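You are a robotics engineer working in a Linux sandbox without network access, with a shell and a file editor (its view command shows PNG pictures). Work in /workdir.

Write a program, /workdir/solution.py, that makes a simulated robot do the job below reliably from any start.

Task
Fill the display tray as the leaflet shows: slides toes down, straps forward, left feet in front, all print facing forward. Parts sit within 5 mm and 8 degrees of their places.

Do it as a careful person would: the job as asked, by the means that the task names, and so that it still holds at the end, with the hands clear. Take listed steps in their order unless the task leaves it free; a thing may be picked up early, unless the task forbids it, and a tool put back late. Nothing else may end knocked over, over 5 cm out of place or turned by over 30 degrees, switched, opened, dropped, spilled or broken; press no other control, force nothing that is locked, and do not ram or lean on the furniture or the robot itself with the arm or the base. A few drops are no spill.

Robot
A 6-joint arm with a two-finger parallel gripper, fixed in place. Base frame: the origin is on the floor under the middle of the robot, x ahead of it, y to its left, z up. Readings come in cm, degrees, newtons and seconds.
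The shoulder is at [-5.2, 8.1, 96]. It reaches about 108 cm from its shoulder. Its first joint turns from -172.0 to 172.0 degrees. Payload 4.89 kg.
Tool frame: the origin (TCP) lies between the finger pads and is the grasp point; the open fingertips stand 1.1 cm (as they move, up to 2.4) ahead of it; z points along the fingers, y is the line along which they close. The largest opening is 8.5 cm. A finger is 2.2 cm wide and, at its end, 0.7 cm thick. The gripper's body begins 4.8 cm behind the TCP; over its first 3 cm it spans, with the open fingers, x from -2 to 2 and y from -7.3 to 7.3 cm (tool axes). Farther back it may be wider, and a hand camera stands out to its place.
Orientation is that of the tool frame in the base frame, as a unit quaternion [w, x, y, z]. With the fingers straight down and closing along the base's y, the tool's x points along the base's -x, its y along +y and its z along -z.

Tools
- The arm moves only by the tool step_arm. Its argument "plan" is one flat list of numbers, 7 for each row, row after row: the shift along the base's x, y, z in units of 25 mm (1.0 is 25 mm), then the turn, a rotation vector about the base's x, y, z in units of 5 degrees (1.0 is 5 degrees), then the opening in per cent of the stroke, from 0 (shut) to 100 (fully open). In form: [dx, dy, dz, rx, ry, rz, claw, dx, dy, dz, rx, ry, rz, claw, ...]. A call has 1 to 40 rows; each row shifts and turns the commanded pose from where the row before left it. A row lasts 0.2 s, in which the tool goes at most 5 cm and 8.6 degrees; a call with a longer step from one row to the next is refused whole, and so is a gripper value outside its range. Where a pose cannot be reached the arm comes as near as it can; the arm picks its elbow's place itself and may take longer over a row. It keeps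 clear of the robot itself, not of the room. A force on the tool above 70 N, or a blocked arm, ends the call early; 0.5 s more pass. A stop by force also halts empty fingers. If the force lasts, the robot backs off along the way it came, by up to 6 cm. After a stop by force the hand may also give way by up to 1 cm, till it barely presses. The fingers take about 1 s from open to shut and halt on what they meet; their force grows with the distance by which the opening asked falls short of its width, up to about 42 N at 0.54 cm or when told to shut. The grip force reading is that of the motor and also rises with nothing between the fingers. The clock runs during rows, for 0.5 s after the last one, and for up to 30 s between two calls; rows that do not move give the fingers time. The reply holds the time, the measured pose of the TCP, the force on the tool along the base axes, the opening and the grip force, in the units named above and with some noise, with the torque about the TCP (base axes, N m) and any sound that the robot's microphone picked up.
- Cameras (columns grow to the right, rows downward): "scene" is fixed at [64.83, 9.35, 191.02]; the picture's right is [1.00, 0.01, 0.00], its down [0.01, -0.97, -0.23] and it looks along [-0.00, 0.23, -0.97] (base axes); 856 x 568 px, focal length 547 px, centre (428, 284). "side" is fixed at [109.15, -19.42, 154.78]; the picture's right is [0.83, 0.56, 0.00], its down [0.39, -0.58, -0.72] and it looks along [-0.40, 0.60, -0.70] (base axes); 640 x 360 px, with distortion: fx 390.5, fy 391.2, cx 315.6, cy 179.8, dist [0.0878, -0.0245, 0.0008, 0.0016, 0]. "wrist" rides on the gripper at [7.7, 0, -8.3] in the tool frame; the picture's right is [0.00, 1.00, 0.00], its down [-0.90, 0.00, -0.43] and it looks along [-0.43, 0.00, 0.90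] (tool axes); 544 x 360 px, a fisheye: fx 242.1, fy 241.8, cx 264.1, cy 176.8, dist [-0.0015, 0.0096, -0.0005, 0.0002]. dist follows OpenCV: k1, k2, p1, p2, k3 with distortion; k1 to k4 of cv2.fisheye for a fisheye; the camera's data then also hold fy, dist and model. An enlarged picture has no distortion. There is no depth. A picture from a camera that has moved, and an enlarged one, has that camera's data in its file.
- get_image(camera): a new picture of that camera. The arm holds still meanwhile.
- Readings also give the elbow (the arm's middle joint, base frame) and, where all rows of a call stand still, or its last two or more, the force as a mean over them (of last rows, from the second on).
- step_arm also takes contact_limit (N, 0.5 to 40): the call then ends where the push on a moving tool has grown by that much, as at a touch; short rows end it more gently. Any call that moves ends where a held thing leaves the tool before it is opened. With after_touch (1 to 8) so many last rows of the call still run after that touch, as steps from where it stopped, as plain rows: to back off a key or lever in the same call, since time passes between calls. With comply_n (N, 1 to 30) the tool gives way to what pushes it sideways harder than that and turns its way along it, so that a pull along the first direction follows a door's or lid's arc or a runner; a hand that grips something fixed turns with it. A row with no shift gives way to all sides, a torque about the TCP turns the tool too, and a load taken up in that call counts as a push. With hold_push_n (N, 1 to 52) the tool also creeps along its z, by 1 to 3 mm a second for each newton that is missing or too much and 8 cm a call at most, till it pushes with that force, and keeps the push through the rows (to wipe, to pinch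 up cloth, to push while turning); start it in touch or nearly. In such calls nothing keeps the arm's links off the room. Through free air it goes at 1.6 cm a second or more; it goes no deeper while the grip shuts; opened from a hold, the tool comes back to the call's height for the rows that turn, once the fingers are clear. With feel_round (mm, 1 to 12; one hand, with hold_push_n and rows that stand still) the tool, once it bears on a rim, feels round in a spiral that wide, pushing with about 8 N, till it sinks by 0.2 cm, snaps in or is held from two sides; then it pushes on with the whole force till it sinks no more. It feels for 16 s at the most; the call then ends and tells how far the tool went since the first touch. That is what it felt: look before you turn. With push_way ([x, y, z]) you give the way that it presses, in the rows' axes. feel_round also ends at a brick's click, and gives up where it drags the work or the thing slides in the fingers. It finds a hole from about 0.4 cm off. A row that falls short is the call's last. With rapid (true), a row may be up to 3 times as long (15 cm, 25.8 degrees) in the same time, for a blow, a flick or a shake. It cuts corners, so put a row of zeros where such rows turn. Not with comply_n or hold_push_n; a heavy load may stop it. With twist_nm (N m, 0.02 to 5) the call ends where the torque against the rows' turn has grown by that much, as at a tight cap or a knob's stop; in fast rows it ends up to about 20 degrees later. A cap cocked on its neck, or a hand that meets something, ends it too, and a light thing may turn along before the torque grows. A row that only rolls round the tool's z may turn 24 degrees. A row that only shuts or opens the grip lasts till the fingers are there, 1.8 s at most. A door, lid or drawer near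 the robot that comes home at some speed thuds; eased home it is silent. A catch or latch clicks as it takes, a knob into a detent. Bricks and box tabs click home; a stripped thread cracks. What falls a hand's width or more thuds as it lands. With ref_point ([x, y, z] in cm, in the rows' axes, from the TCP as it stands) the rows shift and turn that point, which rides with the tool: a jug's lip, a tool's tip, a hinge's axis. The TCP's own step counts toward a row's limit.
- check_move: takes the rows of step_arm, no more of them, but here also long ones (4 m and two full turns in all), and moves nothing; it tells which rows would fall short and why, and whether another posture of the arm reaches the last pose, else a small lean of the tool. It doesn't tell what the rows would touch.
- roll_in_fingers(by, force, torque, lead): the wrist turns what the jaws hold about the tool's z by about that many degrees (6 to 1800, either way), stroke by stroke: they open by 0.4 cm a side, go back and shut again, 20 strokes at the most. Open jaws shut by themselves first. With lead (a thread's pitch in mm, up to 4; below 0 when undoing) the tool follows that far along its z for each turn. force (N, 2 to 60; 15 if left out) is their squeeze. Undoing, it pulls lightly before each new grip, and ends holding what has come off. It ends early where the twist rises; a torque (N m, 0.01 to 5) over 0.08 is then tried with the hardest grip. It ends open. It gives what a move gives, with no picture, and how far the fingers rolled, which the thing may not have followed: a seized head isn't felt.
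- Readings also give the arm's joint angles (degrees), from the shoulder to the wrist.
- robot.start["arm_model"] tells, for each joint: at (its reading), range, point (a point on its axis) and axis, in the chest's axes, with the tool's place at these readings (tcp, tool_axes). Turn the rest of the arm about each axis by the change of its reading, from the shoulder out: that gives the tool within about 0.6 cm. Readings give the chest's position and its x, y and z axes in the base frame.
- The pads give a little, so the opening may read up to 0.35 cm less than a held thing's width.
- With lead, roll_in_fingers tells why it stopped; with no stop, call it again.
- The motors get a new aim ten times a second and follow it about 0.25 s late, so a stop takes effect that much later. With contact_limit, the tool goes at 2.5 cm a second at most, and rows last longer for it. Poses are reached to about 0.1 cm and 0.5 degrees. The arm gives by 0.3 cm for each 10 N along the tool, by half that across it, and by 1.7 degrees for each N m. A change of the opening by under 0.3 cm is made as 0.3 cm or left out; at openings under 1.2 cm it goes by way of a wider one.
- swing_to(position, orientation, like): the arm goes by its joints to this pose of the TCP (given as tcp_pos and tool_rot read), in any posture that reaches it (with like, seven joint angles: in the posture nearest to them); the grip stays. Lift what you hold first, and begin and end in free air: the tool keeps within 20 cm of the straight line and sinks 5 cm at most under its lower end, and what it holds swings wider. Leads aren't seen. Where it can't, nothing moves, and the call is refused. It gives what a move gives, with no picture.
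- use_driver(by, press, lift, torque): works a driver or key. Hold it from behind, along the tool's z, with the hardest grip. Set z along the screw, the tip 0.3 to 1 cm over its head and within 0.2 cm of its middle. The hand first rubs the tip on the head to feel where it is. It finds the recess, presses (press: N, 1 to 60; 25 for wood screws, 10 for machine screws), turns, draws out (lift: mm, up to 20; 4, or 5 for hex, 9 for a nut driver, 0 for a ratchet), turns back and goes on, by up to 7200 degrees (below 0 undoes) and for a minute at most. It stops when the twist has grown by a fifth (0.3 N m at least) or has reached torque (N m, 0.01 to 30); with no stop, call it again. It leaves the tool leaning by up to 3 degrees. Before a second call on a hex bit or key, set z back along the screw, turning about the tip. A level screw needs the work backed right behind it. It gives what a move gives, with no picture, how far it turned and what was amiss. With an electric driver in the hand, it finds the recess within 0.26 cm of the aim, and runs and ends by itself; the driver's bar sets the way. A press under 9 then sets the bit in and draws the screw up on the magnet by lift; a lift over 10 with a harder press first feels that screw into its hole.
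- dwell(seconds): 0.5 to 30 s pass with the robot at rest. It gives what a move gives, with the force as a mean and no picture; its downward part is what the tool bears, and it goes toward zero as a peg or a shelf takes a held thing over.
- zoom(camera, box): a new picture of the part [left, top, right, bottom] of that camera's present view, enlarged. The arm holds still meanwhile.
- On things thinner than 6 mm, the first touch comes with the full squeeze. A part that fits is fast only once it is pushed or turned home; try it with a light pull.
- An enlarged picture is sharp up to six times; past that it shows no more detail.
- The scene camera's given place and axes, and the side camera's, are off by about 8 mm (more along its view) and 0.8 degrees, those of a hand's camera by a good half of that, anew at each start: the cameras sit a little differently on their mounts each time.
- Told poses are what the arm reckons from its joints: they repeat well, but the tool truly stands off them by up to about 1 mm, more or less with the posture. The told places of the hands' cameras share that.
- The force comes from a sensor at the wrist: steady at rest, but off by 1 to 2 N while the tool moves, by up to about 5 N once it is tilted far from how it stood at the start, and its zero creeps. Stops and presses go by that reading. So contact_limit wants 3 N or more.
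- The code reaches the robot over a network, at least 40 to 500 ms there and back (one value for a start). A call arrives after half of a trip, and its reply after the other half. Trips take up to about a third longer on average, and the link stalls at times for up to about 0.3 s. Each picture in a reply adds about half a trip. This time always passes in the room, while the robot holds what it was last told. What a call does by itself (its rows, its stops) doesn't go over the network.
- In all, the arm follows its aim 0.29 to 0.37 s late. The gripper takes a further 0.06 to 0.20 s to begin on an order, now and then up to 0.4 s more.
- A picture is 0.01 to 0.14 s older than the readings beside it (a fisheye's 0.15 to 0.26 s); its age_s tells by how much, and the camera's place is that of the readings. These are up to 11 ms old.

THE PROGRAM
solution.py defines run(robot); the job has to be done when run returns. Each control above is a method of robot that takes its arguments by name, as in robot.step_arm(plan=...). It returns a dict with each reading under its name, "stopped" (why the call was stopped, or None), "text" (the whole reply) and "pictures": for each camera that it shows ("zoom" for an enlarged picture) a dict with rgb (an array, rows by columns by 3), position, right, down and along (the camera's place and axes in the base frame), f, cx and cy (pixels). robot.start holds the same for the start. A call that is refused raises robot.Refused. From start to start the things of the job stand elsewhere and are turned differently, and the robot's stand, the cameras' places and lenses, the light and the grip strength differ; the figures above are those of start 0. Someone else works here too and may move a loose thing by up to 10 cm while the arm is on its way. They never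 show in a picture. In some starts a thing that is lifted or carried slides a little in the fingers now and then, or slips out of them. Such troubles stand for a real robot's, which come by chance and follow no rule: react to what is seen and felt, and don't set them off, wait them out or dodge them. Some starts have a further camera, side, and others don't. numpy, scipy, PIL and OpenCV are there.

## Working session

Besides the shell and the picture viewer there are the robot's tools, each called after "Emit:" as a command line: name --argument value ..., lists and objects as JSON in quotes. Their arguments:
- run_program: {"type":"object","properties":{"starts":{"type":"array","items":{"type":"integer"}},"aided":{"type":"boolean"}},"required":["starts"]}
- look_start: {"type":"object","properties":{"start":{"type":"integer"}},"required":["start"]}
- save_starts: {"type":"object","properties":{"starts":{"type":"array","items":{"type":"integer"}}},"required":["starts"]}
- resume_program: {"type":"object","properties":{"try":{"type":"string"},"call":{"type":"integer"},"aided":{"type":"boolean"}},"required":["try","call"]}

Start 0 reads:
clock: 0.0
tcp_pos: [19.19, 41.21, 108.57]
tool_rot: [0.0, 0.0, 1.0, 0.0]
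wrist_force: [0.0, 0.0, 0.0]
moment: [0.0, 0.0, 0.0]
width: 8.51
gripper_force: 0.0
joint angles: [54.2, -10.5, 0.0, 107.8, 97.3, 90.0, 54.2]
elbow: [0.89, -5.81, 137.79]
chest position: [0.0, -0.01, 96.0]
chest axes: [[1.0, 0.0, 0.0], [0.0, 1.0, 0.0], [0.0, 0.0, 1.0]]
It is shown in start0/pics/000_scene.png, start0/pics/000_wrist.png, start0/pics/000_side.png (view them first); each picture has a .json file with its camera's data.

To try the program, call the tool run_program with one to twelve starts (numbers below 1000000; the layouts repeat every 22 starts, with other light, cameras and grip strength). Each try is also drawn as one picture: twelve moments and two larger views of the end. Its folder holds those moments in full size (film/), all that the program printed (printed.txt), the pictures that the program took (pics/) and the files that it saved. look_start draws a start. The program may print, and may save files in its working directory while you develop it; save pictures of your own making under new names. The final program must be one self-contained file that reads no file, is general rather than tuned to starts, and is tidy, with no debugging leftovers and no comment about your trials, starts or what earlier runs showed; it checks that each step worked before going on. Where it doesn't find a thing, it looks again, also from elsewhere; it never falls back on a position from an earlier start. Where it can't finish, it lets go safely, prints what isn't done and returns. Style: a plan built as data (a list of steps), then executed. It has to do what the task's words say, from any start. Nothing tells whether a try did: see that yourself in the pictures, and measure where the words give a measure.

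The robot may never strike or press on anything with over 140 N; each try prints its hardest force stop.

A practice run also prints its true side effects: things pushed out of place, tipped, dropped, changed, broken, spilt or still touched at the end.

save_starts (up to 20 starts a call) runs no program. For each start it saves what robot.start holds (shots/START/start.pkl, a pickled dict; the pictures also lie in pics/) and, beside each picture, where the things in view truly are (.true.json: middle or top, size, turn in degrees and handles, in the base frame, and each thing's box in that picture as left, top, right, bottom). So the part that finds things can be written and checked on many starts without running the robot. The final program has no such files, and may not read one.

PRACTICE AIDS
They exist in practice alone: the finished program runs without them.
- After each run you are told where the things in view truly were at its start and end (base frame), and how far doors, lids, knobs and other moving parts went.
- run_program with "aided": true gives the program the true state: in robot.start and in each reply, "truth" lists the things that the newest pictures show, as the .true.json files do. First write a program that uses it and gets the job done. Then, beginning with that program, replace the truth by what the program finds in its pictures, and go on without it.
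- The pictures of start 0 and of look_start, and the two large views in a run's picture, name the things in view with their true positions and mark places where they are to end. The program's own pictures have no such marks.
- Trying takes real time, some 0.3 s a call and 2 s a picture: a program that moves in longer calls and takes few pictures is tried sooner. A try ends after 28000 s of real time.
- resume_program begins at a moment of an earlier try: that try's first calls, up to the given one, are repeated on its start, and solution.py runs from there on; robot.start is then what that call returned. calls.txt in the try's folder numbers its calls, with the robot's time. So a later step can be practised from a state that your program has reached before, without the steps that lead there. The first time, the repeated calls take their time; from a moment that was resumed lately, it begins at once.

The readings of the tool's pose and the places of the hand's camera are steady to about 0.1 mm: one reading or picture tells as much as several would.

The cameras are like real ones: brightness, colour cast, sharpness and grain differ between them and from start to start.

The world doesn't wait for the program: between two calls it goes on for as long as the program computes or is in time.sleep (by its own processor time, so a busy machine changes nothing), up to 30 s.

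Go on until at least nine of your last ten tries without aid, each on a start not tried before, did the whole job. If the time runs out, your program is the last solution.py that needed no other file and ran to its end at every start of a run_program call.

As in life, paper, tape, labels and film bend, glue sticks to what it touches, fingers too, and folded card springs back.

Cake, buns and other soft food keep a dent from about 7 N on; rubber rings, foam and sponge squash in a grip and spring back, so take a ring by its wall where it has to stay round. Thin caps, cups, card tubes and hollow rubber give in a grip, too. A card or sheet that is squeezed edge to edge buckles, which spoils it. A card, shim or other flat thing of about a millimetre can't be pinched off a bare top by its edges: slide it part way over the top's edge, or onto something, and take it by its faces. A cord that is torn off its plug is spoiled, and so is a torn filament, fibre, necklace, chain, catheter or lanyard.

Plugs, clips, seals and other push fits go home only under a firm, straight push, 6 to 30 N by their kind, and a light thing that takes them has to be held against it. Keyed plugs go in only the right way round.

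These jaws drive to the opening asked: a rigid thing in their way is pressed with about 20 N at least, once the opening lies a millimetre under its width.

```bash
cd /workdir; ls -laR . | head -50; for f in start0/pics/*.json; do echo $f; cat $f; echo; done
```

```text
.:
total 16
drwxr-xr-x  4 agent agent 4096 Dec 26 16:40 .
drwxr-xr-x 22 root  root  4096 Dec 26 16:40 ..
drwxr-xr-x  2 agent agent 4096 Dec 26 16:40 pics
drwxr-xr-x  3 agent agent 4096 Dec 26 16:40 start0

./pics:
total 8
drwxr-xr-x 2 agent agent 4096 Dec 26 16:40 .
drwxr-xr-x 4 agent agent 4096 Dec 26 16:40 ..

./start0:
total 12
drwxr-xr-x 3 agent agent 4096 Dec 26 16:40 .
drwxr-xr-x 4 agent agent 4096 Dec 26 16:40 ..
drwxr-xr-x 2 agent agent 4096 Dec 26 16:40 pics

./start0/pics:
total 1340
drwxr-xr-x 2 agent agent   4096 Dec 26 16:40 .
drwxr-xr-x 3 agent agent   4096 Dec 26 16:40 ..
-rw-r--r-- 1 agent agent    190 Jan  1  1970 000_scene.json
-rw-r--r-- 1 agent agent 679532 Jan  1  1970 000_scene.png
-rw-r--r-- 1 agent agent    275 Jan  1  1970 000_side.json
-rw-r--r-- 1 agent agent 334784 Jan  1  1970 000_side.png
-rw-r--r-- 1 agent agent    272 Jan  1  1970 000_wrist.json
-rw-r--r-- 1 agent agent 335387 Jan  1  1970 000_wrist.png
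start0/pics/000_scene.json
{"position": [64.83, 9.35, 191.02], "right": [1.0, 0.0072, 0.0], "down": [0.007, -0.9733, -0.2293], "along": [-0.0017, 0.2293, -0.9734], "f": 547.1, "cx": 428.0, "cy": 284.0, "age_s": 0.049}
start0/pics/000_side.json
{"position": [109.15, -19.42, 154.78], "right": [0.8286, 0.5599, 0.0], "down": [0.3893, -0.5762, -0.7187], "along": [-0.4023, 0.5955, -0.6954], "f": 390.5, "cx": 315.6, "cy": 179.8, "fy": 391.2, "dist": [0.0878, -0.0245, 0.0008, 0.0016, 0], "model": "radial", "age_s": 0.039}
start0/pics/000_wrist.json
{"position": [11.63, 41.29, 116.84], "right": [-0.0002, 1.0, -0.0003], "down": [0.9026, 0.0003, 0.4305], "along": [0.4305, -0.0002, -0.9026], "f": 242.1, "cx": 264.1, "cy": 176.8, "fy": 241.8, "dist": [-0.0015, 0.0096, -0.0005, 0.0002], "model": "fisheye", "age_s": 0.231}
```

View /workdir/start0/pics/000_scene.png

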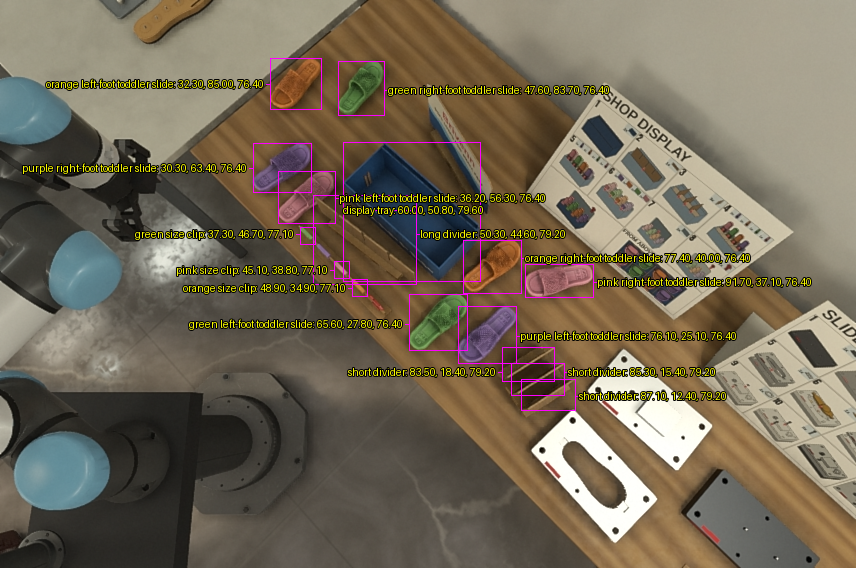

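View /workdir/start0/pics/000_wrist.png

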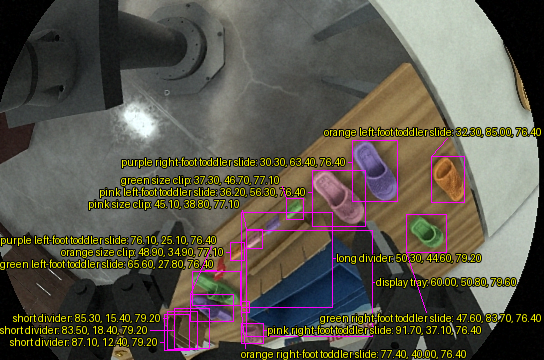

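View /workdir/start0/pics/000_side.png

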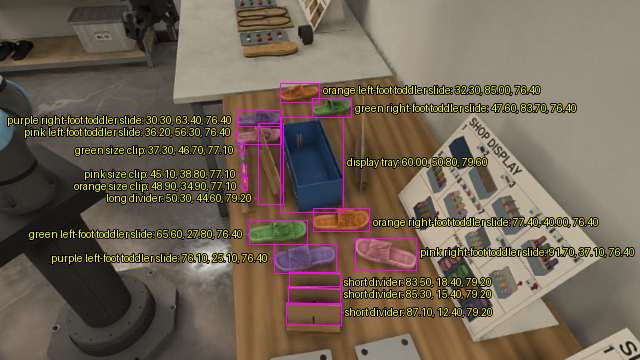

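Emit:
save_starts --starts '[0,1,2,3,4,5,6,7,8,9,10,11,12,13,14,15,16,17,18,19]'

```text
shots/0: start.pkl, pics/000_scene.true.json, pics/000_wrist.true.json, pics/000_side.true.json
shots/1: start.pkl, pics/000_scene.true.json, pics/000_wrist.true.json, pics/000_side.true.json
shots/2: start.pkl, pics/000_scene.true.json, pics/000_wrist.true.json, pics/000_side.true.json
shots/3: start.pkl, pics/000_scene.true.json, pics/000_wrist.true.json, pics/000_side.true.json
shots/4: start.pkl, pics/000_scene.true.json, pics/000_wrist.true.json, pics/000_side.true.json
shots/5: start.pkl, pics/000_scene.true.json, pics/000_wrist.true.json, pics/000_side.true.json
shots/6: start.pkl, pics/000_scene.true.json, pics/000_wrist.true.json, pics/000_side.true.json
shots/7: start.pkl, pics/000_scene.true.json, pics/000_wrist.true.json, pics/000_side.true.json
shots/8: start.pkl, pics/000_scene.true.json, pics/000_wrist.true.json, pics/000_side.true.json
shots/9: start.pkl, pics/000_scene.true.json, pics/000_wrist.true.json, pics/000_side.true.json
shots/10: start.pkl, pics/000_scene.true.json, pics/000_wrist.true.json, pics/000_side.true.json
shots/11: start.pkl, pics/000_scene.true.json, pics/000_wrist.true.json, pics/000_side.true.json
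shots/12: start.pkl, pics/000_scene.true.json, pics/000_wrist.true.json, pics/000_side.true.json
shots/13: start.pkl, pics/000_scene.true.json, pics/000_wrist.true.json, pics/000_side.true.json
shots/14: start.pkl, pics/000_scene.true.json, pics/000_wrist.true.json, pics/000_side.true.json
shots/15: start.pkl, pics/000_scene.true.json, pics/000_wrist.true.json, pics/000_side.true.json
shots/16: start.pkl, pics/000_scene.true.json, pics/000_wrist.true.json, pics/000_side.true.json
shots/17: start.pkl, pics/000_scene.true.json, pics/000_wrist.true.json, pics/000_side.true.json
shots/18: start.pkl, pics/000_scene.true.json, pics/000_wrist.true.json, pics/000_side.true.json
shots/19: start.pkl, pics/000_scene.true.json, pics/000_wrist.true.json, pics/000_side.true.json
```

```bash
cd /workdir; cat > solution.py <<'EOF'
import numpy as np
from PIL import Image
def run(robot):
    print({k:v for k,v in robot.start.items() if k!='pictures'})
    for i,b in enumerate([[520,70,800,330],[560,80,700,200],[640,130,790,270],[530,160,670,290],[600,200,740,330],[290,180,430,330],[400,85,520,215],[330,130,500,300],[490,335,590,420]]):
        r=robot.zoom(camera='scene',box=b)
        print(r['text'])
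        print({k:(v.shape if k=='rgb' else v) for k,v in r['pictures']['zoom'].items()})
EOF
nproc; free -g; python3 -c "import cv2,scipy,numpy;print(cv2.__version__,scipy.__version__,numpy.__version__)"; pip list 2>/dev/null
```

```text
2
               total        used        free      shared  buff/cache   available
Mem:               3           0           3           0           0           3
Swap:              0           0           0
4.12.0 1.16.1 2.3.5
```

Emit:
run_program --starts '[0]' --aided true

```text
start 0: the program ran to its end; ended at 2 s after 9 calls; force stops 0; side effects: none; picture: runs/002_start0/film.png
truly, at the start (base frame, cm): display tray middle [60.0, 50.8, 79.6], turned -43.0 degrees; long divider middle [50.3, 44.6, 79.2], turned -38.0 degrees; short divider middle [83.5, 18.4, 79.2], turned 31.0 degrees; short divider middle [85.3, 15.4, 79.2], turned 31.0 degrees; short divider middle [87.1, 12.4, 79.2], turned 31.0 degrees; pink left-foot toddler slide middle [36.2, 56.3, 76.4], turned -45.0 degrees; pink right-foot toddler slide middle [91.7, 37.1, 76.4], turned 102.0 degrees; pink size clip middle [45.1, 38.8, 77.1], turned -45.0 degrees; green left-foot toddler slide middle [65.6, 27.8, 76.4], turned -46.0 degrees; green right-foot toddler slide middle [47.6, 83.7, 76.4], turned -33.0 degrees; green size clip middle [37.3, 46.7, 77.1], turned -45.0 degrees; orange left-foot toddler slide middle [32.3, 85.0, 76.4], turned 142.0 degrees; orange right-foot toddler slide middle [77.4, 40.0, 76.4], turned -50.0 degrees; orange size clip middle [48.9, 34.9, 77.1], turned -45.0 degrees; purple left-foot toddler slide middle [76.1, 25.1, 76.4], turned 134.0 degrees; purple right-foot toddler slide middle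 [30.3, 63.4, 76.4], turned -50.0 degrees
truly, at the end (base frame, cm): display tray middle [60.0, 50.8, 79.6], turned -43.0 degrees; long divider middle [50.3, 44.6, 79.2], turned -38.0 degrees; short divider middle [83.5, 18.4, 79.2], turned 31.0 degrees; short divider middle [85.3, 15.4, 79.2], turned 31.0 degrees; short divider middle [87.1, 12.4, 79.2], turned 31.0 degrees; pink left-foot toddler slide middle [36.2, 56.3, 76.4], turned -45.0 degrees; pink right-foot toddler slide middle [91.7, 37.1, 76.4], turned 102.0 degrees; pink size clip middle [45.1, 38.8, 77.1], turned -45.0 degrees; green left-foot toddler slide middle [65.6, 27.8, 76.4], turned -46.0 degrees; green right-foot toddler slide middle [47.6, 83.7, 76.4], turned -33.0 degrees; green size clip middle [37.3, 46.7, 77.1], turned -45.0 degrees; orange left-foot toddler slide middle [32.3, 85.0, 76.4], turned 142.0 degrees; orange right-foot toddler slide middle [77.4, 40.0, 76.4], turned -50.0 degrees; orange size clip middle [48.9, 34.9, 77.1], turned -45.0 degrees; purple left-foot toddler slide middle [76.1, 25.1, 76.4], turned 134.0 degrees; purple right-foot toddler slide middle [30.3, 63.4, 76.4], turned -50.0 degrees
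.2293, -0.9734]), 'f': 1195.3, 'cx': -78.8, 'cy': 467.5, 'age_s': 0.022, 'rgb': (568, 856, 3)}
4.73 times; it has an f, cx and cy of its own
{'position': array([ 64.83,   9.35, 191.02]), 'right': array([1.    , 0.0072, 0.    ]), 'down': array([ 0.007 , -0.9733, -0.2293]), 'along': array([-0.0017,  0.2293, -0.9734]), 'f': 2589.8, 'cx': -528.1, 'cy': 965.6, 'age_s': 0.048, 'rgb': (568, 856, 3)}
4.06 times; it has an f, cx and cy of its own
{'position': array([ 64.83,   9.35, 191.02]), 'right': array([1.    , 0.0072, 0.    ]), 'down': array([ 0.007 , -0.9733, -0.2293]), 'along': array([-0.0017,  0.2293, -0.9734]), 'f': 2219.8, 'cx': -736.4, 'cy': 624.8, 'age_s': 0.031, 'rgb': (568, 856, 3)}
4.37 times; it has an f, cx and cy of its own
{'position': array([ 64.83,   9.35, 191.02]), 'right': array([1.    , 0.0072, 0.    ]), 'down': array([ 0.007 , -0.9733, -0.2293]), 'along': array([-0.0017,  0.2293, -0.9734]), 'f': 2390.6, 'cx': -323.5, 'cy': 541.8, 'age_s': 0.047, 'rgb': (568, 856, 3)}
4.37 times; it has an f, cx and cy of its own
{'position': array([ 64.83,   9.35, 191.02]), 'right': array([1.    , 0.0072, 0.    ]), 'down': array([ 0.007 , -0.9733, -0.2293]), 'along': array([-0.0017,  0.2293, -0.9734]), 'f': 2390.6, 'cx': -629.4, 'cy': 367.0, 'age_s': 0.02, 'rgb': (568, 856, 3)}
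3.79 times; it has an f, cx and cy of its own
{'position': array([ 64.83,   9.35, 191.02]), 'right': array([1.    , 0.0072, 0.    ]), 'down': array([ 0.007 , -0.9733, -0.2293]), 'along': array([-0.0017,  0.2293, -0.9734]), 'f': 2071.8, 'cx': 685.5, 'cy': 393.8, 'age_s': 0.036, 'rgb': (568, 856, 3)}
4.37 times; it has an f, cx and cy of its own
{'position': array([ 64.83,   9.35, 191.02]), 'right': array([1.    , 0.0072, 0.    ]), 'down': array([ 0.007 , -0.9733, -0.2293]), 'along': array([-0.0017,  0.2293, -0.9734]), 'f': 2390.6, 'cx': 288.2, 'cy': 869.5, 'age_s': 0.019, 'rgb': (568, 856, 3)}
3.34 times; it has an f, cx and cy of its own
{'position': array([ 64.83,   9.35, 191.02]), 'right': array([1.    , 0.0072, 0.    ]), 'down': array([ 0.007 , -0.9733, -0.2293]), 'along': array([-0.0017,  0.2293, -0.9734]), 'f': 1828.1, 'cx': 471.4, 'cy': 514.5, 'age_s': 0.035, 'rgb': (568, 856, 3)}
6.68 times; it has an f, cx and cy of its own
{'position': array([ 64.83,   9.35, 191.02]), 'right': array([1.    , 0.0072, 0.    ]), 'down': array([ 0.007 , -0.9733, -0.2293]), 'along': array([-0.0017,  0.2293, -0.9734]), 'f': 3656.2, 'cx': -320.4, 'cy': -340.8, 'age_s': 0.028, 'rgb': (568, 856, 3)}
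```

```bash
cd /workdir; find runs | head -60; cat runs/002_start0/printed.txt | head -20; cat shots/0/pics/000_scene.true.json; ls shots/*/pics | head -30
```

```text
runs
runs/002_start0
runs/002_start0/film
runs/002_start0/film/01_0s.png
runs/002_start0/film/03_0s.png
runs/002_start0/film/07_2s.png
runs/002_start0/film/06_2s.png
runs/002_start0/film/09_2s.png
runs/002_start0/film/02_0s.png
runs/002_start0/film/00_0s.png
runs/002_start0/film/04_0s.png
runs/002_start0/film/05_0s.png
runs/002_start0/film/10_2s.png
runs/002_start0/film/11_2s.png
runs/002_start0/film/08_2s.png
runs/002_start0/calls.txt
runs/002_start0/solution.py
runs/002_start0/printed.txt
runs/002_start0/pics
runs/002_start0/pics/007_zoom.json
runs/002_start0/pics/004_zoom.png
runs/002_start0/pics/008_zoom.png
runs/002_start0/pics/000_scene.png
runs/002_start0/pics/003_zoom.json
runs/002_start0/pics/005_zoom.png
runs/002_start0/pics/002_zoom.json
runs/002_start0/pics/000_wrist.json
runs/002_start0/pics/000_scene.json
runs/002_start0/pics/007_zoom.png
runs/002_start0/pics/008_zoom.json
runs/002_start0/pics/009_zoom.png
runs/002_start0/pics/000_wrist.png
runs/002_start0/pics/001_zoom.png
runs/002_start0/pics/001_zoom.json
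runs/002_start0/pics/006_zoom.json
runs/002_start0/pics/006_zoom.png
runs/002_start0/pics/004_zoom.json
runs/002_start0/pics/000_side.json
runs/002_start0/pics/003_zoom.png
runs/002_start0/pics/009_zoom.json
runs/002_start0/pics/002_zoom.png
runs/002_start0/pics/005_zoom.json
runs/002_start0/pics/000_side.png
runs/002_start0/film.png
{'stopped': None, 'text': 'clock: 0.0\ntcp_pos: [19.19, 41.21, 108.57]\ntool_rot: [0.0, 0.0, 1.0, 0.0]\nwrist_force: [0.0, 0.0, 0.0]\nmoment: [0.0, 0.0, 0.0]\nwidth: 8.51\ngripper_force: 0.0\njoint angles: [54.2, -10.5, 0.0, 107.8, 97.3, 90.0, 54.2]\nelbow: [0.89, -5.81, 137.79]\nchest position: [0.0, -0.01, 96.0]\nchest axes: [[1.0, 0.0, 0.0], [0.0, 1.0, 0.0], [0.0, 0.0, 1.0]]', 'clock': 0.0, 'tcp_pos': [19.19, 41.21, 108.57], 'tool_rot': [0.0, 0.0, 1.0, 0.0], 'wrist_force': [0.0, 0.0, 0.0], 'moment': [0.0, 0.0, 0.0], 'width': 8.51, 'gripper_force': 0.0, 'joint angles': [54.2, -10.5, 0.0, 107.8, 97.3, 90.0, 54.2], 'elbow': [0.89, -5.81, 137.79], 'chest position': [0.0, -0.01, 96.0], 'chest axes': [[1.0, 0.0, 0.0], [0.0, 1.0, 0.0], [0.0, 0.0, 1.0]], 'truth': [{'name': 'display tray', 'centre': [60.0, 50.8, 79.6], 'size': [27.5, 12.2, 11.3], 'yaw': -43.0, 'tilt': 0, 'foot_top_z': [74.0, 85.3]}, {'name': 'long divider', 'centre': [50.3, 44.6, 79.2], 'size': [26.8, 0.3, 9.5], 'yaw': -38.0, 'tilt': 0, 'foot_top_z': [74.5, 84.0]}, {'name': 'short divider', 'centre': [83.5, 18.4, 79.2], 'size': [10.8, 0.3, 9.5], 'yaw': 31.0, 'tilt': 0, 'foot_top_z': [74.5, 84.0]}, {'name': 'short divider', 'centre': [85.3, 15.4, 79.2], 'size': [10.8, 0.3, 9.5], 'yaw': 31.0, 'tilt': 0, 'foot_top_z': [74.5, 84.0]}, {'name': 'short divider', 'centre': [87.1, 12.4, 79.2], 'size': [10.8, 0.3, 9.5], 'yaw': 31.0, 'tilt': 0, 'foot_top_z': [74.5, 84.0]}, {'name': 'pink left-foot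 toddler slide', 'centre': [36.2, 56.3, 76.4], 'size': [5.9, 14.9, 4.8], 'yaw': -45.0, 'tilt': 0, 'foot_top_z': [74.0, 78.8]}, {'name': 'pink right-foot toddler slide', 'centre': [91.7, 37.1, 76.4], 'size': [5.9, 14.9, 4.8], 'yaw': 102.0, 'tilt': 0, 'foot_top_z': [74.0, 78.8]}, {'name': 'pink size clip', 'centre': [45.1, 38.8, 77.1], 'size': [3.6, 0.7, 3.0], 'yaw': -45.0, 'tilt': 0, 'foot_top_z': [75.6, 78.6]}, {'name': 'green left-foot toddler slide', 'centre': [65.6, 27.8, 76.4], 'size': [5.9, 14.9, 4.8], 'yaw': -46.0, 'tilt': 0, 'foot_top_z': [74.0, 78.8]}, {'name': 'green right-foot toddler slide', 'centre': [47.6, 83.7, 76.4], 'size': [5.9, 14.9, 4.8], 'yaw': -33.0, 'tilt': 0, 'foot_top_z': [74.0, 78.8]}, {'name': 'green size clip', 'centre': [37.3, 46.7, 77.1], 'size': [3.6, 0.7, 3.0], 'yaw': -45.0, 'tilt': 0, 'foot_top_z': [75.6, 78.6]}, {'name': 'orange left-foot toddler slide', 'centre': [32.3, 85.0, 76.4], 'size': [5.9, 14.9, 4.8], 'yaw': 142.0, 'tilt': 0, 'foot_top_z': [74.0, 78.8]}, {'name': 'orange right-foot toddler slide', 'centre': [77.4, 40.0, 76.4], 'size': [5.9, 14.9, 4.8], 'yaw': -50.0, 'tilt': 0, 'foot_top_z': [74.0, 78.8]}, {'name': 'orange size clip', 'centre': [48.9, 34.9, 77.1], 'size': [3.6, 0.7, 3.0], 'yaw': -45.0, 'tilt': 0, 'foot_top_z': [75.6, 78.6]}, {'name': 'purple left-foot toddler slide', 'centre': [76.1, 25.1, 76.4], 'size': [5.9, 14.9, 4.8], 'yaw': 134.0, 'tilt': 0, 'foot_top_z': [74.0, 78.8]}, {'name': 'purple right-foot toddler slide', 'centre': [30.3, 63.4, 76.4], 'size': [5.9, 14.9, 4.8], 'yaw': -50.0, 'tilt': 0, 'foot_top_z': [74.0, 78.8]}], 'arm_model': {'at': [54.2, -10.46, 0.0, 107.79, 97.31, 89.99, 54.22], 'range': [[-170.0, 170.0], [-95.0, 112.0], [0.0, 0.0], [2.0, 164.0], [-66.0, 273.0], [-170.0, 170.0], [-175.0, 175.0]], 'point':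 [[6.0, 0.0, 0.0], [-5.19, 8.07, 0.0], [-5.19, 8.07, 0.0], [0.92, -5.85, 41.79], [23.66, 25.69, 36.79], [13.36, 33.11, 36.79], [19.2, 41.22, 26.79]], 'axis': [[0.0, 0.0, 1.0], [-0.8111, 0.5849, 0.0], [0.0, 0.0, 0.0], [-0.8111, 0.5849, 0.0], [0.8111, -0.5849, 0.0], [-0.5849, -0.8111, 0.0003], [-0.0004, -0.0002, -1.0]], 'slides': [False, False, False, False, False, False, False], 'tcp': [19.2, 41.22, 12.58], 'tool_axes': [[-1.0, 0.0003, 0.0004], [0.0003, 1.0, -0.0002], [-0.0004, -0.0002, -1.0]]}}
2.18 times; it has an f, cx and cy of its own
{'position': array([ 64.83,   9.35, 191.02]), 'right': array([1.    , 0.0072, 0.    ]), 'down': array([ 0.007 , -0.9733, -0.2293]), 'along': array([-0.0017,  0.2293, -0.9734]), 'f': 1195.3, 'cx': -78.8, 'cy': 467.5, 'age_s': 0.022, 'rgb': (568, 856, 3)}
4.73 times; it has an f, cx and cy of its own
{'position': array([ 64.83,   9.35, 191.02]), 'right': array([1.    , 0.0072, 0.    ]), 'down': array([ 0.007 , -0.9733, -0.2293]), 'along': array([-0.0017,  0.2293, -0.9734]), 'f': 2589.8, 'cx': -528.1, 'cy': 965.6, 'age_s': 0.048, 'rgb': (568, 856, 3)}
4.06 times; it has an f, cx and cy of its own
{'position': array([ 64.83,   9.35, 191.02]), 'right': array([1.    , 0.0072, 0.    ]), 'down': array([ 0.007 , -0.9733, -0.2293]), 'along': array([-0.0017,  0.2293, -0.9734]), 'f': 2219.8, 'cx': -736.4, 'cy': 624.8, 'age_s': 0.031, 'rgb': (568, 856, 3)}
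4.37 times; it has an f, cx and cy of its own
{'position': array([ 64.83,   9.35, 191.02]), 'right': array([1.    , 0.0072, 0.    ]), 'down': array([ 0.007 , -0.9733, -0.2293]), 'along': array([-0.0017,  0.2293, -0.9734]), 'f': 2390.6, 'cx': -323.5, 'cy': 541.8, 'age_s': 0.047, 'rgb': (568, 856, 3)}
4.37 times; it has an f, cx and cy of its own
{'position': array([ 64.83,   9.35, 191.02]), 'right': array([1.    , 0.0072, 0.    ]), 'down': array([ 0.007 , -0.9733, -0.2293]), 'along': array([-0.0017,  0.2293, -0.9734]), 'f': 2390.6, 'cx': -629.4, 'cy': 367.0, 'age_s': 0.02, 'rgb': (568, 856, 3)}
3.79 times; it has an f, cx and cy of its own
{'position': array([ 64.83,   9.35, 191.02]), 'right': array([1.    , 0.0072, 0.    ]), 'down': array([ 0.007 , -0.9733, -0.2293]), 'along': array([-0.0017,  0.2293, -0.9734]), 'f': 2071.8, 'cx': 685.5, 'cy': 393.8, 'age_s': 0.036, 'rgb': (568, 856, 3)}
4.37 times; it has an f, cx and cy of its own
{'position': array([ 64.83,   9.35, 191.02]), 'right': array([1.    , 0.0072, 0.    ]), 'down': array([ 0.007 , -0.9733, -0.2293]), 'along': array([-0.0017,  0.2293, -0.9734]), 'f': 2390.6, 'cx': 288.2, 'cy': 869.5, 'age_s': 0.019, 'rgb': (568, 856, 3)}
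3.34 times; it has an f, cx and cy of its own
{'position': array([ 64.83,   9.35, 191.02]), 'right': array([1.    , 0.0072, 0.    ]), 'down': array([ 0.007 , -0.9733, -0.2293]), 'along': array([-0.0017,  0.2293, -0.9734]), 'f': 1828.1, 'cx': 471.4, 'cy': 514.5, 'age_s': 0.035, 'rgb': (568, 856, 3)}
6.68 times; it has an f, cx and cy of its own
{'position': array([ 64.83,   9.35, 191.02]), 'right': array([1.    , 0.0072, 0.    ]), 'down': array([ 0.007 , -0.9733, -0.2293]), 'along': array([-0.0017,  0.2293, -0.9734]), 'f': 3656.2, 'cx': -320.4, 'cy': -340.8, 'age_s': 0.028, 'rgb': (568, 856, 3)}
{"time_s": 0.0, "things": [{"name": "display tray", "centre": [60.0, 50.8, 79.6], "size": [27.5, 12.2, 11.3], "yaw": -43.0, "tilt": 0, "foot_top_z": [74.0, 85.3], "box": [343, 142, 480, 281]}, {"name": "long divider", "centre": [50.3, 44.6, 79.2], "size": [26.8, 0.3, 9.5], "yaw": -38.0, "tilt": 0, "foot_top_z": [74.5, 84.0], "box": [313, 195, 416, 284]}, {"name": "short divider", "centre": [83.5, 18.4, 79.2], "size": [10.8, 0.3, 9.5], "yaw": 31.0, "tilt": 0, "foot_top_z": [74.5, 84.0], "box": [502, 347, 554, 381]}, {"name": "short divider", "centre": [85.3, 15.4, 79.2], "size": [10.8, 0.3, 9.5], "yaw": 31.0, "tilt": 0, "foot_top_z": [74.5, 84.0], "box": [511, 363, 564, 395]}, {"name": "short divider", "centre": [87.1, 12.4, 79.2], "size": [10.8, 0.3, 9.5], "yaw": 31.0, "tilt": 0, "foot_top_z": [74.5, 84.0], "box": [521, 379, 575, 410]}, {"name": "pink left-foot toddler slide", "centre": [36.2, 56.3, 76.4], "size": [5.9, 14.9, 4.8], "yaw": -45.0, "tilt": 0, "foot_top_z": [74.0, 78.8], "box": [278, 171, 335, 223]}, {"name": "pink right-foot toddler slide", "centre": [91.7, 37.1, 76.4], "size": [5.9, 14.9, 4.8], "yaw": 102.0, "tilt": 0, "foot_top_z": [74.0, 78.8], "box": [525, 264, 593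, 297]}, {"name": "pink size clip", "centre": [45.1, 38.8, 77.1], "size": [3.6, 0.7, 3.0], "yaw": -45.0, "tilt": 0, "foot_top_z": [75.6, 78.6], "box": [334, 261, 349, 278]}, {"name": "green left-foot toddler slide", "centre": [65.6, 27.8, 76.4], "size": [5.9, 14.9, 4.8], "yaw": -46.0, "tilt": 0, "foot_top_z": [74.0, 78.8], "box": [409, 294, 467, 350]}, {"name": "green right-foot toddler slide", "centre": [47.6, 83.7, 76.4], "size": [5.9, 14.9, 4.8], "yaw": -33.0, "tilt": 0, "foot_top_z": [74.0, 78.8], "box": [338, 61, 384, 115]}, {"name": "green size clip", "centre": [37.3, 46.7, 77.1], "size": [3.6, 0.7, 3.0], "yaw": -45.0, "tilt": 0, "foot_top_z": [75.6, 78.6], "box": [300, 227, 315, 244]}, {"name": "orange left-foot toddler slide", "centre": [32.3, 85.0, 76.4], "size": [5.9, 14.9, 4.8], "yaw": 142.0, "tilt": 0, "foot_top_z": [74.0, 78.8], "box": [270, 58, 321, 109]}, {"name": "orange right-foot toddler slide", "centre": [77.4, 40.0, 76.4], "size": [5.9, 14.9, 4.8], "yaw": -50.0, "tilt": 0, "foot_top_z": [74.0, 78.8], "box": [463, 240, 521, 293]}, {"name": "orange size clip", "centre": [48.9, 34.9, 77.1], "size": [3.6, 0.7, 3.0], "yaw": -45.0, "tilt": 0, "foot_top_z": [75.6, 78.6], "box": [352, 279, 367, 296]}, {"name": "purple left-foot toddler slide", "centre": [76.1, 25.1, 76.4], "size": [5.9, 14.9, 4.8], "yaw": 134.0, "tilt": 0, "foot_top_z": [74.0, 78.8], "box": [458, 306, 516, 363]}, {"name": "purple right-foot toddler slide", "centre": [30.3, 63.4, 76.4], "size": [5.9, 14.9, 4.8], "yaw": -50.0, "tilt": 0, "foot_top_z": [74.0, 78.8], "box": [253, 143, 311, 192]}]}shots/0/pics:
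000_scene.json
000_scene.png
000_scene.true.json
000_side.json
000_side.png
000_side.true.json
000_wrist.json
000_wrist.png
000_wrist.true.json

shots/1/pics:
000_scene.json
000_scene.png
000_scene.true.json
000_side.json
000_side.png
000_side.true.json
000_wrist.json
000_wrist.png
000_wrist.true.json

shots/10/pics:
000_scene.json
000_scene.png
000_scene.true.json
000_side.json
000_side.png
000_side.true.json
000_wrist.json
```

View /workdir/runs/002_start0/pics/001_zoom.png

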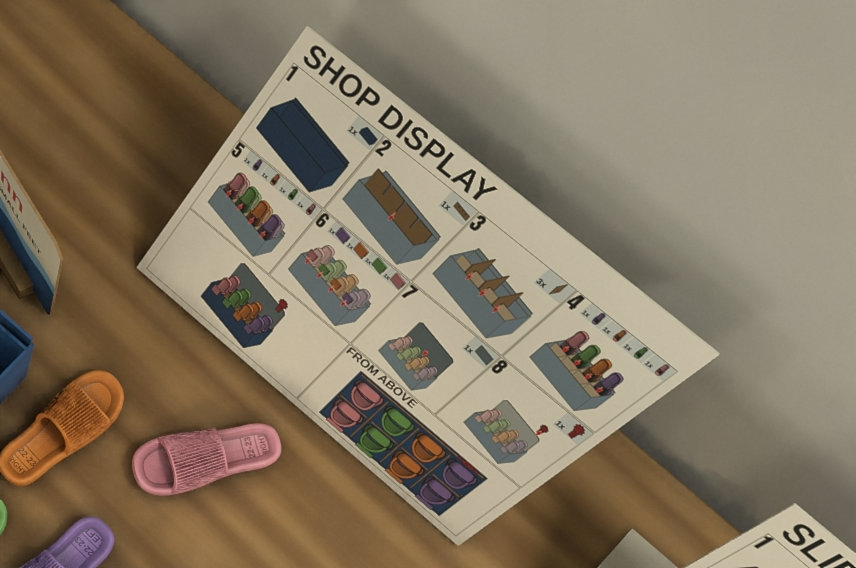

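View /workdir/runs/002_start0/pics/005_zoom.png

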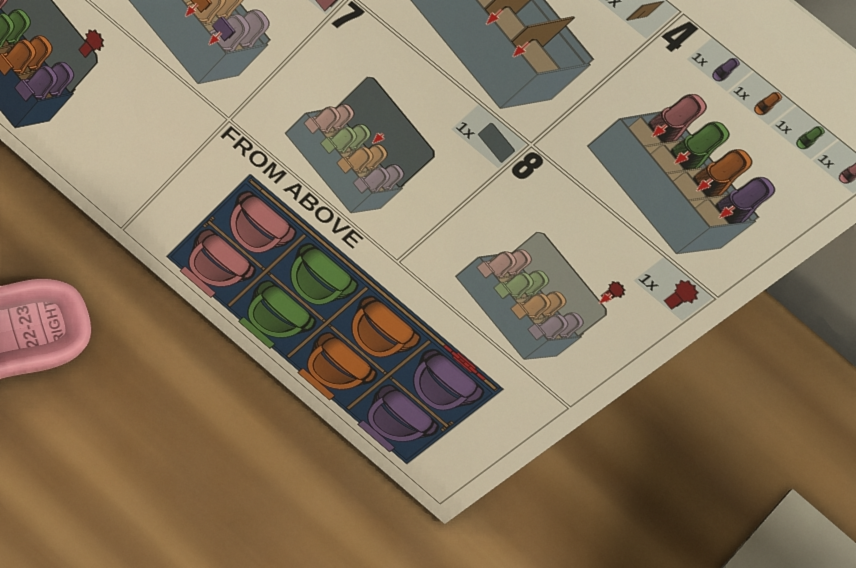

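View /workdir/runs/002_start0/pics/006_zoom.png

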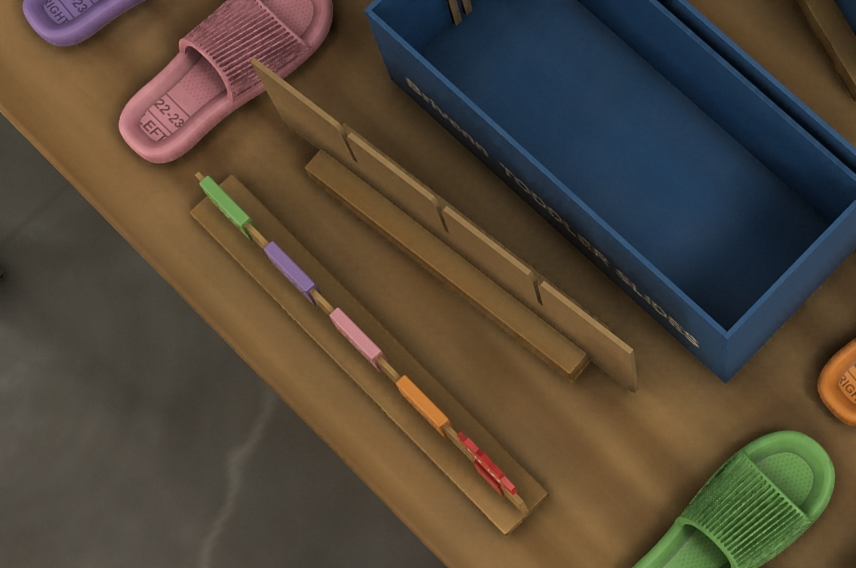

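View /workdir/runs/002_start0/pics/008_zoom.png

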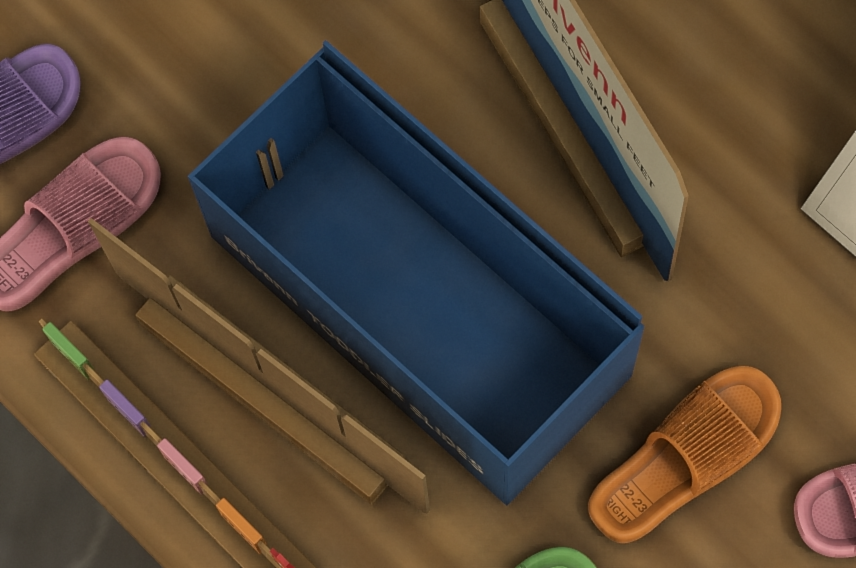

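View /workdir/runs/002_start0/film.png

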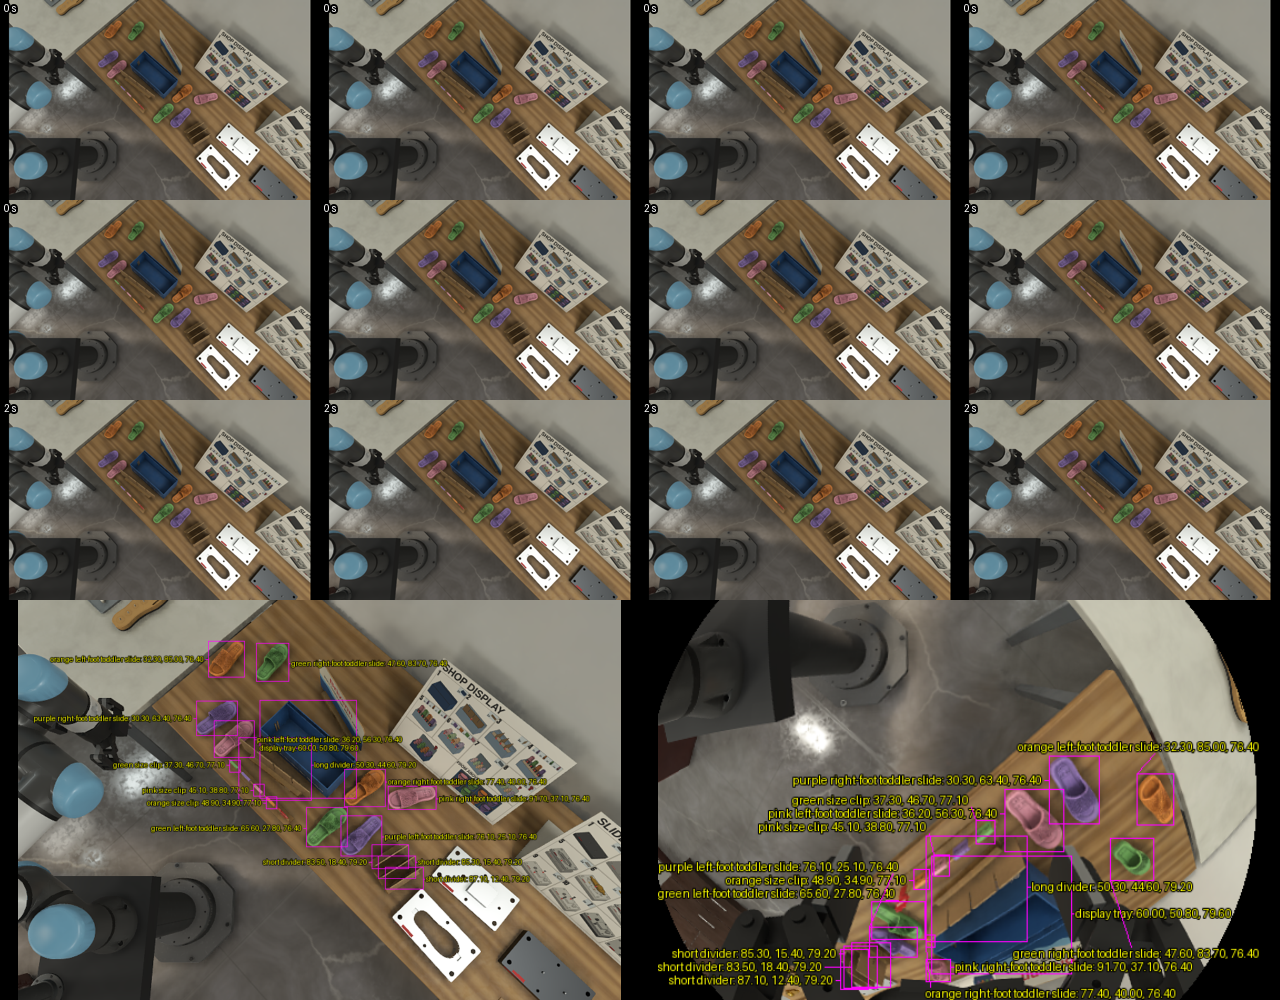

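```bash
cd /workdir; mkdir -p dev v; cat > dev/mont.py <<'EOF'
import sys,cv2,numpy as np
def mont(files,out,cols=2,scale=1.0):
    ims=[cv2.imread(f) if isinstance(f,str) else f for f in files]
    h=max(i.shape[0] for i in ims);w=max(i.shape[1] for i in ims)
    rows=(len(ims)+cols-1)//cols
    M=np.zeros((rows*h,cols*w,3),np.uint8)
    for k,i in enumerate(ims):
        M[k//cols*h:k//cols*h+i.shape[0],k%cols*w:k%cols*w+i.shape[1]]=i
    if scale!=1: M=cv2.resize(M,None,fx=scale,fy=scale,interpolation=cv2.INTER_AREA if scale<1 else cv2.INTER_CUBIC)
    cv2.imwrite(out,M)
if __name__=='__main__':
    mont(sys.argv[4:],sys.argv[1],int(sys.argv[2]),float(sys.argv[3]))
EOF
python3 dev/mont.py v/a.png 2 1 shots/{1,2,3,4,5,6}/pics/000_scene.png
python3 - <<'EOF'
import pickle,json,numpy as np
for s in range(20):
    d=pickle.load(open(f'shots/{s}/start.pkl','rb'))
    t=json.load(open(f'shots/{s}/pics/000_scene.true.json'))['things']
    tr=[x for x in t if x['name']=='display tray'][0]
    print(s,d['tcp_pos'],d['tool_rot'],d['joint angles'],d['chest position'],list(d['pictures']),d['pictures']['scene']['position'],d['pictures']['scene']['f'],tr['centre'],tr['yaw'],tr['size'])
EOF
```

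```text
0 [19.19, 41.21, 108.57] [0.0, 0.0, 1.0, 0.0] [54.2, -10.5, 0.0, 107.8, 97.3, 90.0, 54.2] [0.0, -0.01, 96.0] ['scene', 'wrist', 'side'] [ 64.83   9.35 191.02] 547.1 [60.0, 50.8, 79.6] -43.0 [27.5, 12.2, 11.3]
1 [22.02, 42.15, 105.31] [0.0, 0.0, 1.0, 0.0] [51.9, -7.0, 0.0, 109.8, 102.8, 90.0, 51.9] [-0.0, 0.0, 96.0] ['scene', 'wrist', 'side'] [ 51.52  22.41 185.13] 629.7 [55.4, 55.3, 79.6] -40.0 [27.5, 12.2, 11.3]
2 [20.77, 40.46, 101.79] [-0.001, 0.0, 1.0, 0.0] [51.8, -8.6, 0.0, 116.5, 107.8, 90.0, 51.8] [-0.01, 0.02, 96.01] ['scene', 'wrist', 'side'] [ 39.31  21.95 190.68] 691.4 [46.4, 65.9, 79.6] -41.0 [27.5, 12.2, 11.3]
3 [52.11, 20.67, 103.65] [0.0, 0.0, 1.0, 0.0] [8.8, 1.3, 0.0, 104.4, 105.7, 90.0, 8.8] [-0.01, 0.01, 96.0] ['scene', 'wrist', 'side'] [ 24.08  36.03 192.86] 780.3 [54.1, 61.0, 79.6] -47.0 [27.5, 12.2, 11.3]
4 [3.14, 43.43, 108.77] [-0.001, 0.0, 1.0, -0.001] [75.8, -10.1, 0.0, 107.2, 97.0, 89.9, 75.8] [0.01, -0.04, 96.01] ['scene', 'wrist', 'side'] [ 39.53  27.18 190.66] 696.2 [46.2, 66.6, 79.6] -45.0 [27.5, 12.2, 11.3]
5 [55.0, 10.76, 102.57] [0.001, -0.001, 1.0, 0.0] [-3.1, 1.2, 0.0, 106.2, 107.5, 90.0, -3.2] [0.01, -0.02, 95.99] ['scene', 'wrist', 'side'] [ 18.82  20.92 189.99] 748.4 [47.7, 54.5, 79.6] -47.0 [27.5, 12.2, 11.3]
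6 [17.33, 46.81, 103.6] [0.0, 0.0, 1.0, 0.0] [60.2, -2.0, 0.0, 107.8, 105.8, 90.0, 60.2] [-0.02, 0.01, 95.99] ['scene', 'wrist', 'side'] [ 41.57  32.04 194.05] 685.7 [57.3, 70.8, 79.6] -51.0 [27.5, 12.2, 11.3]
7 [49.29, 32.56, 111.73] [0.0, 0.0, 1.0, 0.0] [22.6, 4.5, 0.0, 89.0, 93.6, 90.0, 22.6] [0.0, 0.01, 95.99] ['scene', 'wrist', 'side'] [ 64.69  40.82 231.27] 771.3 [64.5, 63.9, 79.6] -48.0 [27.5, 12.2, 11.3]
8 [15.56, 45.18, 104.29] [0.0, 0.0, 1.0, -0.001] [61.2, -5.0, 0.0, 109.5, 104.4, 90.0, 61.2] [-0.01, 0.02, 95.99] ['scene', 'wrist', 'side'] [ 17.15  44.65 194.63] 715.8 [42.6, 63.0, 79.6] -56.0 [27.5, 12.2, 11.3]
9 [57.87, 9.67, 108.48] [0.0, -0.001, 1.0, 0.001] [-4.2, 3.0, 0.0, 95.4, 98.5, 89.9, -4.3] [-0.01, -0.01, 96.0] ['scene', 'wrist', 'side'] [ 38.2   16.09 187.53] 658.9 [57.5, 55.3, 79.6] -40.0 [27.5, 12.2, 11.3]
10 [39.1, 48.16, 107.76] [0.0, -0.001, 1.0, 0.0] [42.3, 11.0, 0.0, 87.5, 98.5, 90.0, 42.2] [0.0, 0.0, 95.99] ['scene', 'wrist', 'side'] [ 11.19  22.53 215.17] 780.3 [47.4, 68.4, 79.6] -44.0 [27.5, 12.2, 11.3]
11 [60.95, 7.52, 111.73] [0.0, 0.0, 1.0, 0.0] [-6.2, 6.4, 0.0, 87.0, 93.4, 90.0, -6.2] [0.01, -0.01, 95.99] ['scene', 'wrist', 'side'] [ 19.01  46.84 191.17] 568.5 [52.3, 56.8, 79.6] -46.0 [27.5, 12.2, 11.3]
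12 [59.11, 5.01, 108.03] [0.0, 0.0, 1.0, 0.0] [-9.2, 3.9, 0.0, 95.2, 99.1, 90.0, -9.2] [-0.0, -0.0, 95.99] ['scene', 'wrist', 'side'] [ 22.45  47.01 193.08] 602.1 [44.4, 64.8, 79.6] -44.0 [27.5, 12.2, 11.3]
13 [58.81, 16.15, 106.46] [0.0, 0.0, 1.0, 0.0] [3.0, 6.9, 0.0, 94.2, 101.1, 90.0, 3.0] [0.01, 0.0, 96.02] ['scene', 'wrist', 'side'] [ 33.6   33.51 194.24] 651.8 [56.4, 57.1, 79.6] -48.0 [27.5, 12.2, 11.3]
14 [11.38, 49.04, 103.48] [0.001, 0.0, 1.0, 0.0] [68.0, -0.3, 0.0, 106.3, 106.0, 90.1, 68.0] [-0.01, -0.01, 96.0] ['scene', 'wrist', 'side'] [ 23.29  29.67 189.58] 763.4 [58.2, 64.6, 79.6] -45.0 [27.5, 12.2, 11.3]
15 [52.98, 18.7, 106.8] [0.0, 0.0, 1.0, 0.0] [6.3, 0.4, 0.0, 100.6, 101.0, 90.0, 6.3] [-0.01, 0.02, 96.0] ['scene', 'wrist', 'side'] [ 58.34  16.16 189.9 ] 677.8 [65.1, 62.0, 79.6] -44.0 [27.5, 12.2, 11.3]
16 [38.06, 20.65, 103.71] [0.001, -0.001, 1.0, -0.001] [12.3, -17.2, 0.0, 120.0, 103.0, 90.1, 12.2] [0.01, -0.01, 95.99] ['scene', 'wrist', 'side'] [ 15.49  27.66 186.68] 588.2 [54.8, 52.8, 79.6] -48.0 [27.5, 12.2, 11.3]
17 [53.41, 19.98, 102.84] [0.001, 0.0, 1.0, 0.0] [7.7, 2.9, 0.0, 104.0, 107.0, 90.0, 7.7] [0.01, -0.0, 96.0] ['scene', 'wrist', 'side'] [ 15.41  39.26 195.19] 763.6 [41.9, 63.8, 79.6] -41.0 [27.5, 12.2, 11.3]
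18 [18.42, 49.23, 108.88] [-0.001, 0.0, 1.0, -0.001] [60.5, 0.3, 0.0, 97.7, 97.8, 90.0, 60.5] [0.01, -0.01, 96.01] ['scene', 'wrist', 'side'] [ 36.02  30.16 190.58] 731.5 [50.8, 57.2, 79.6] -44.0 [27.5, 12.2, 11.3]
19 [42.49, 17.74, 102.73] [-0.001, -0.001, 1.0, 0.0] [6.6, -12.8, 0.0, 118.3, 105.4, 90.0, 6.6] [0.0, 0.01, 95.99] ['scene', 'wrist', 'side'] [ 35.2   20.98 189.88] 722.3 [52.0, 60.1, 79.6] -46.0 [27.5, 12.2, 11.3]
```

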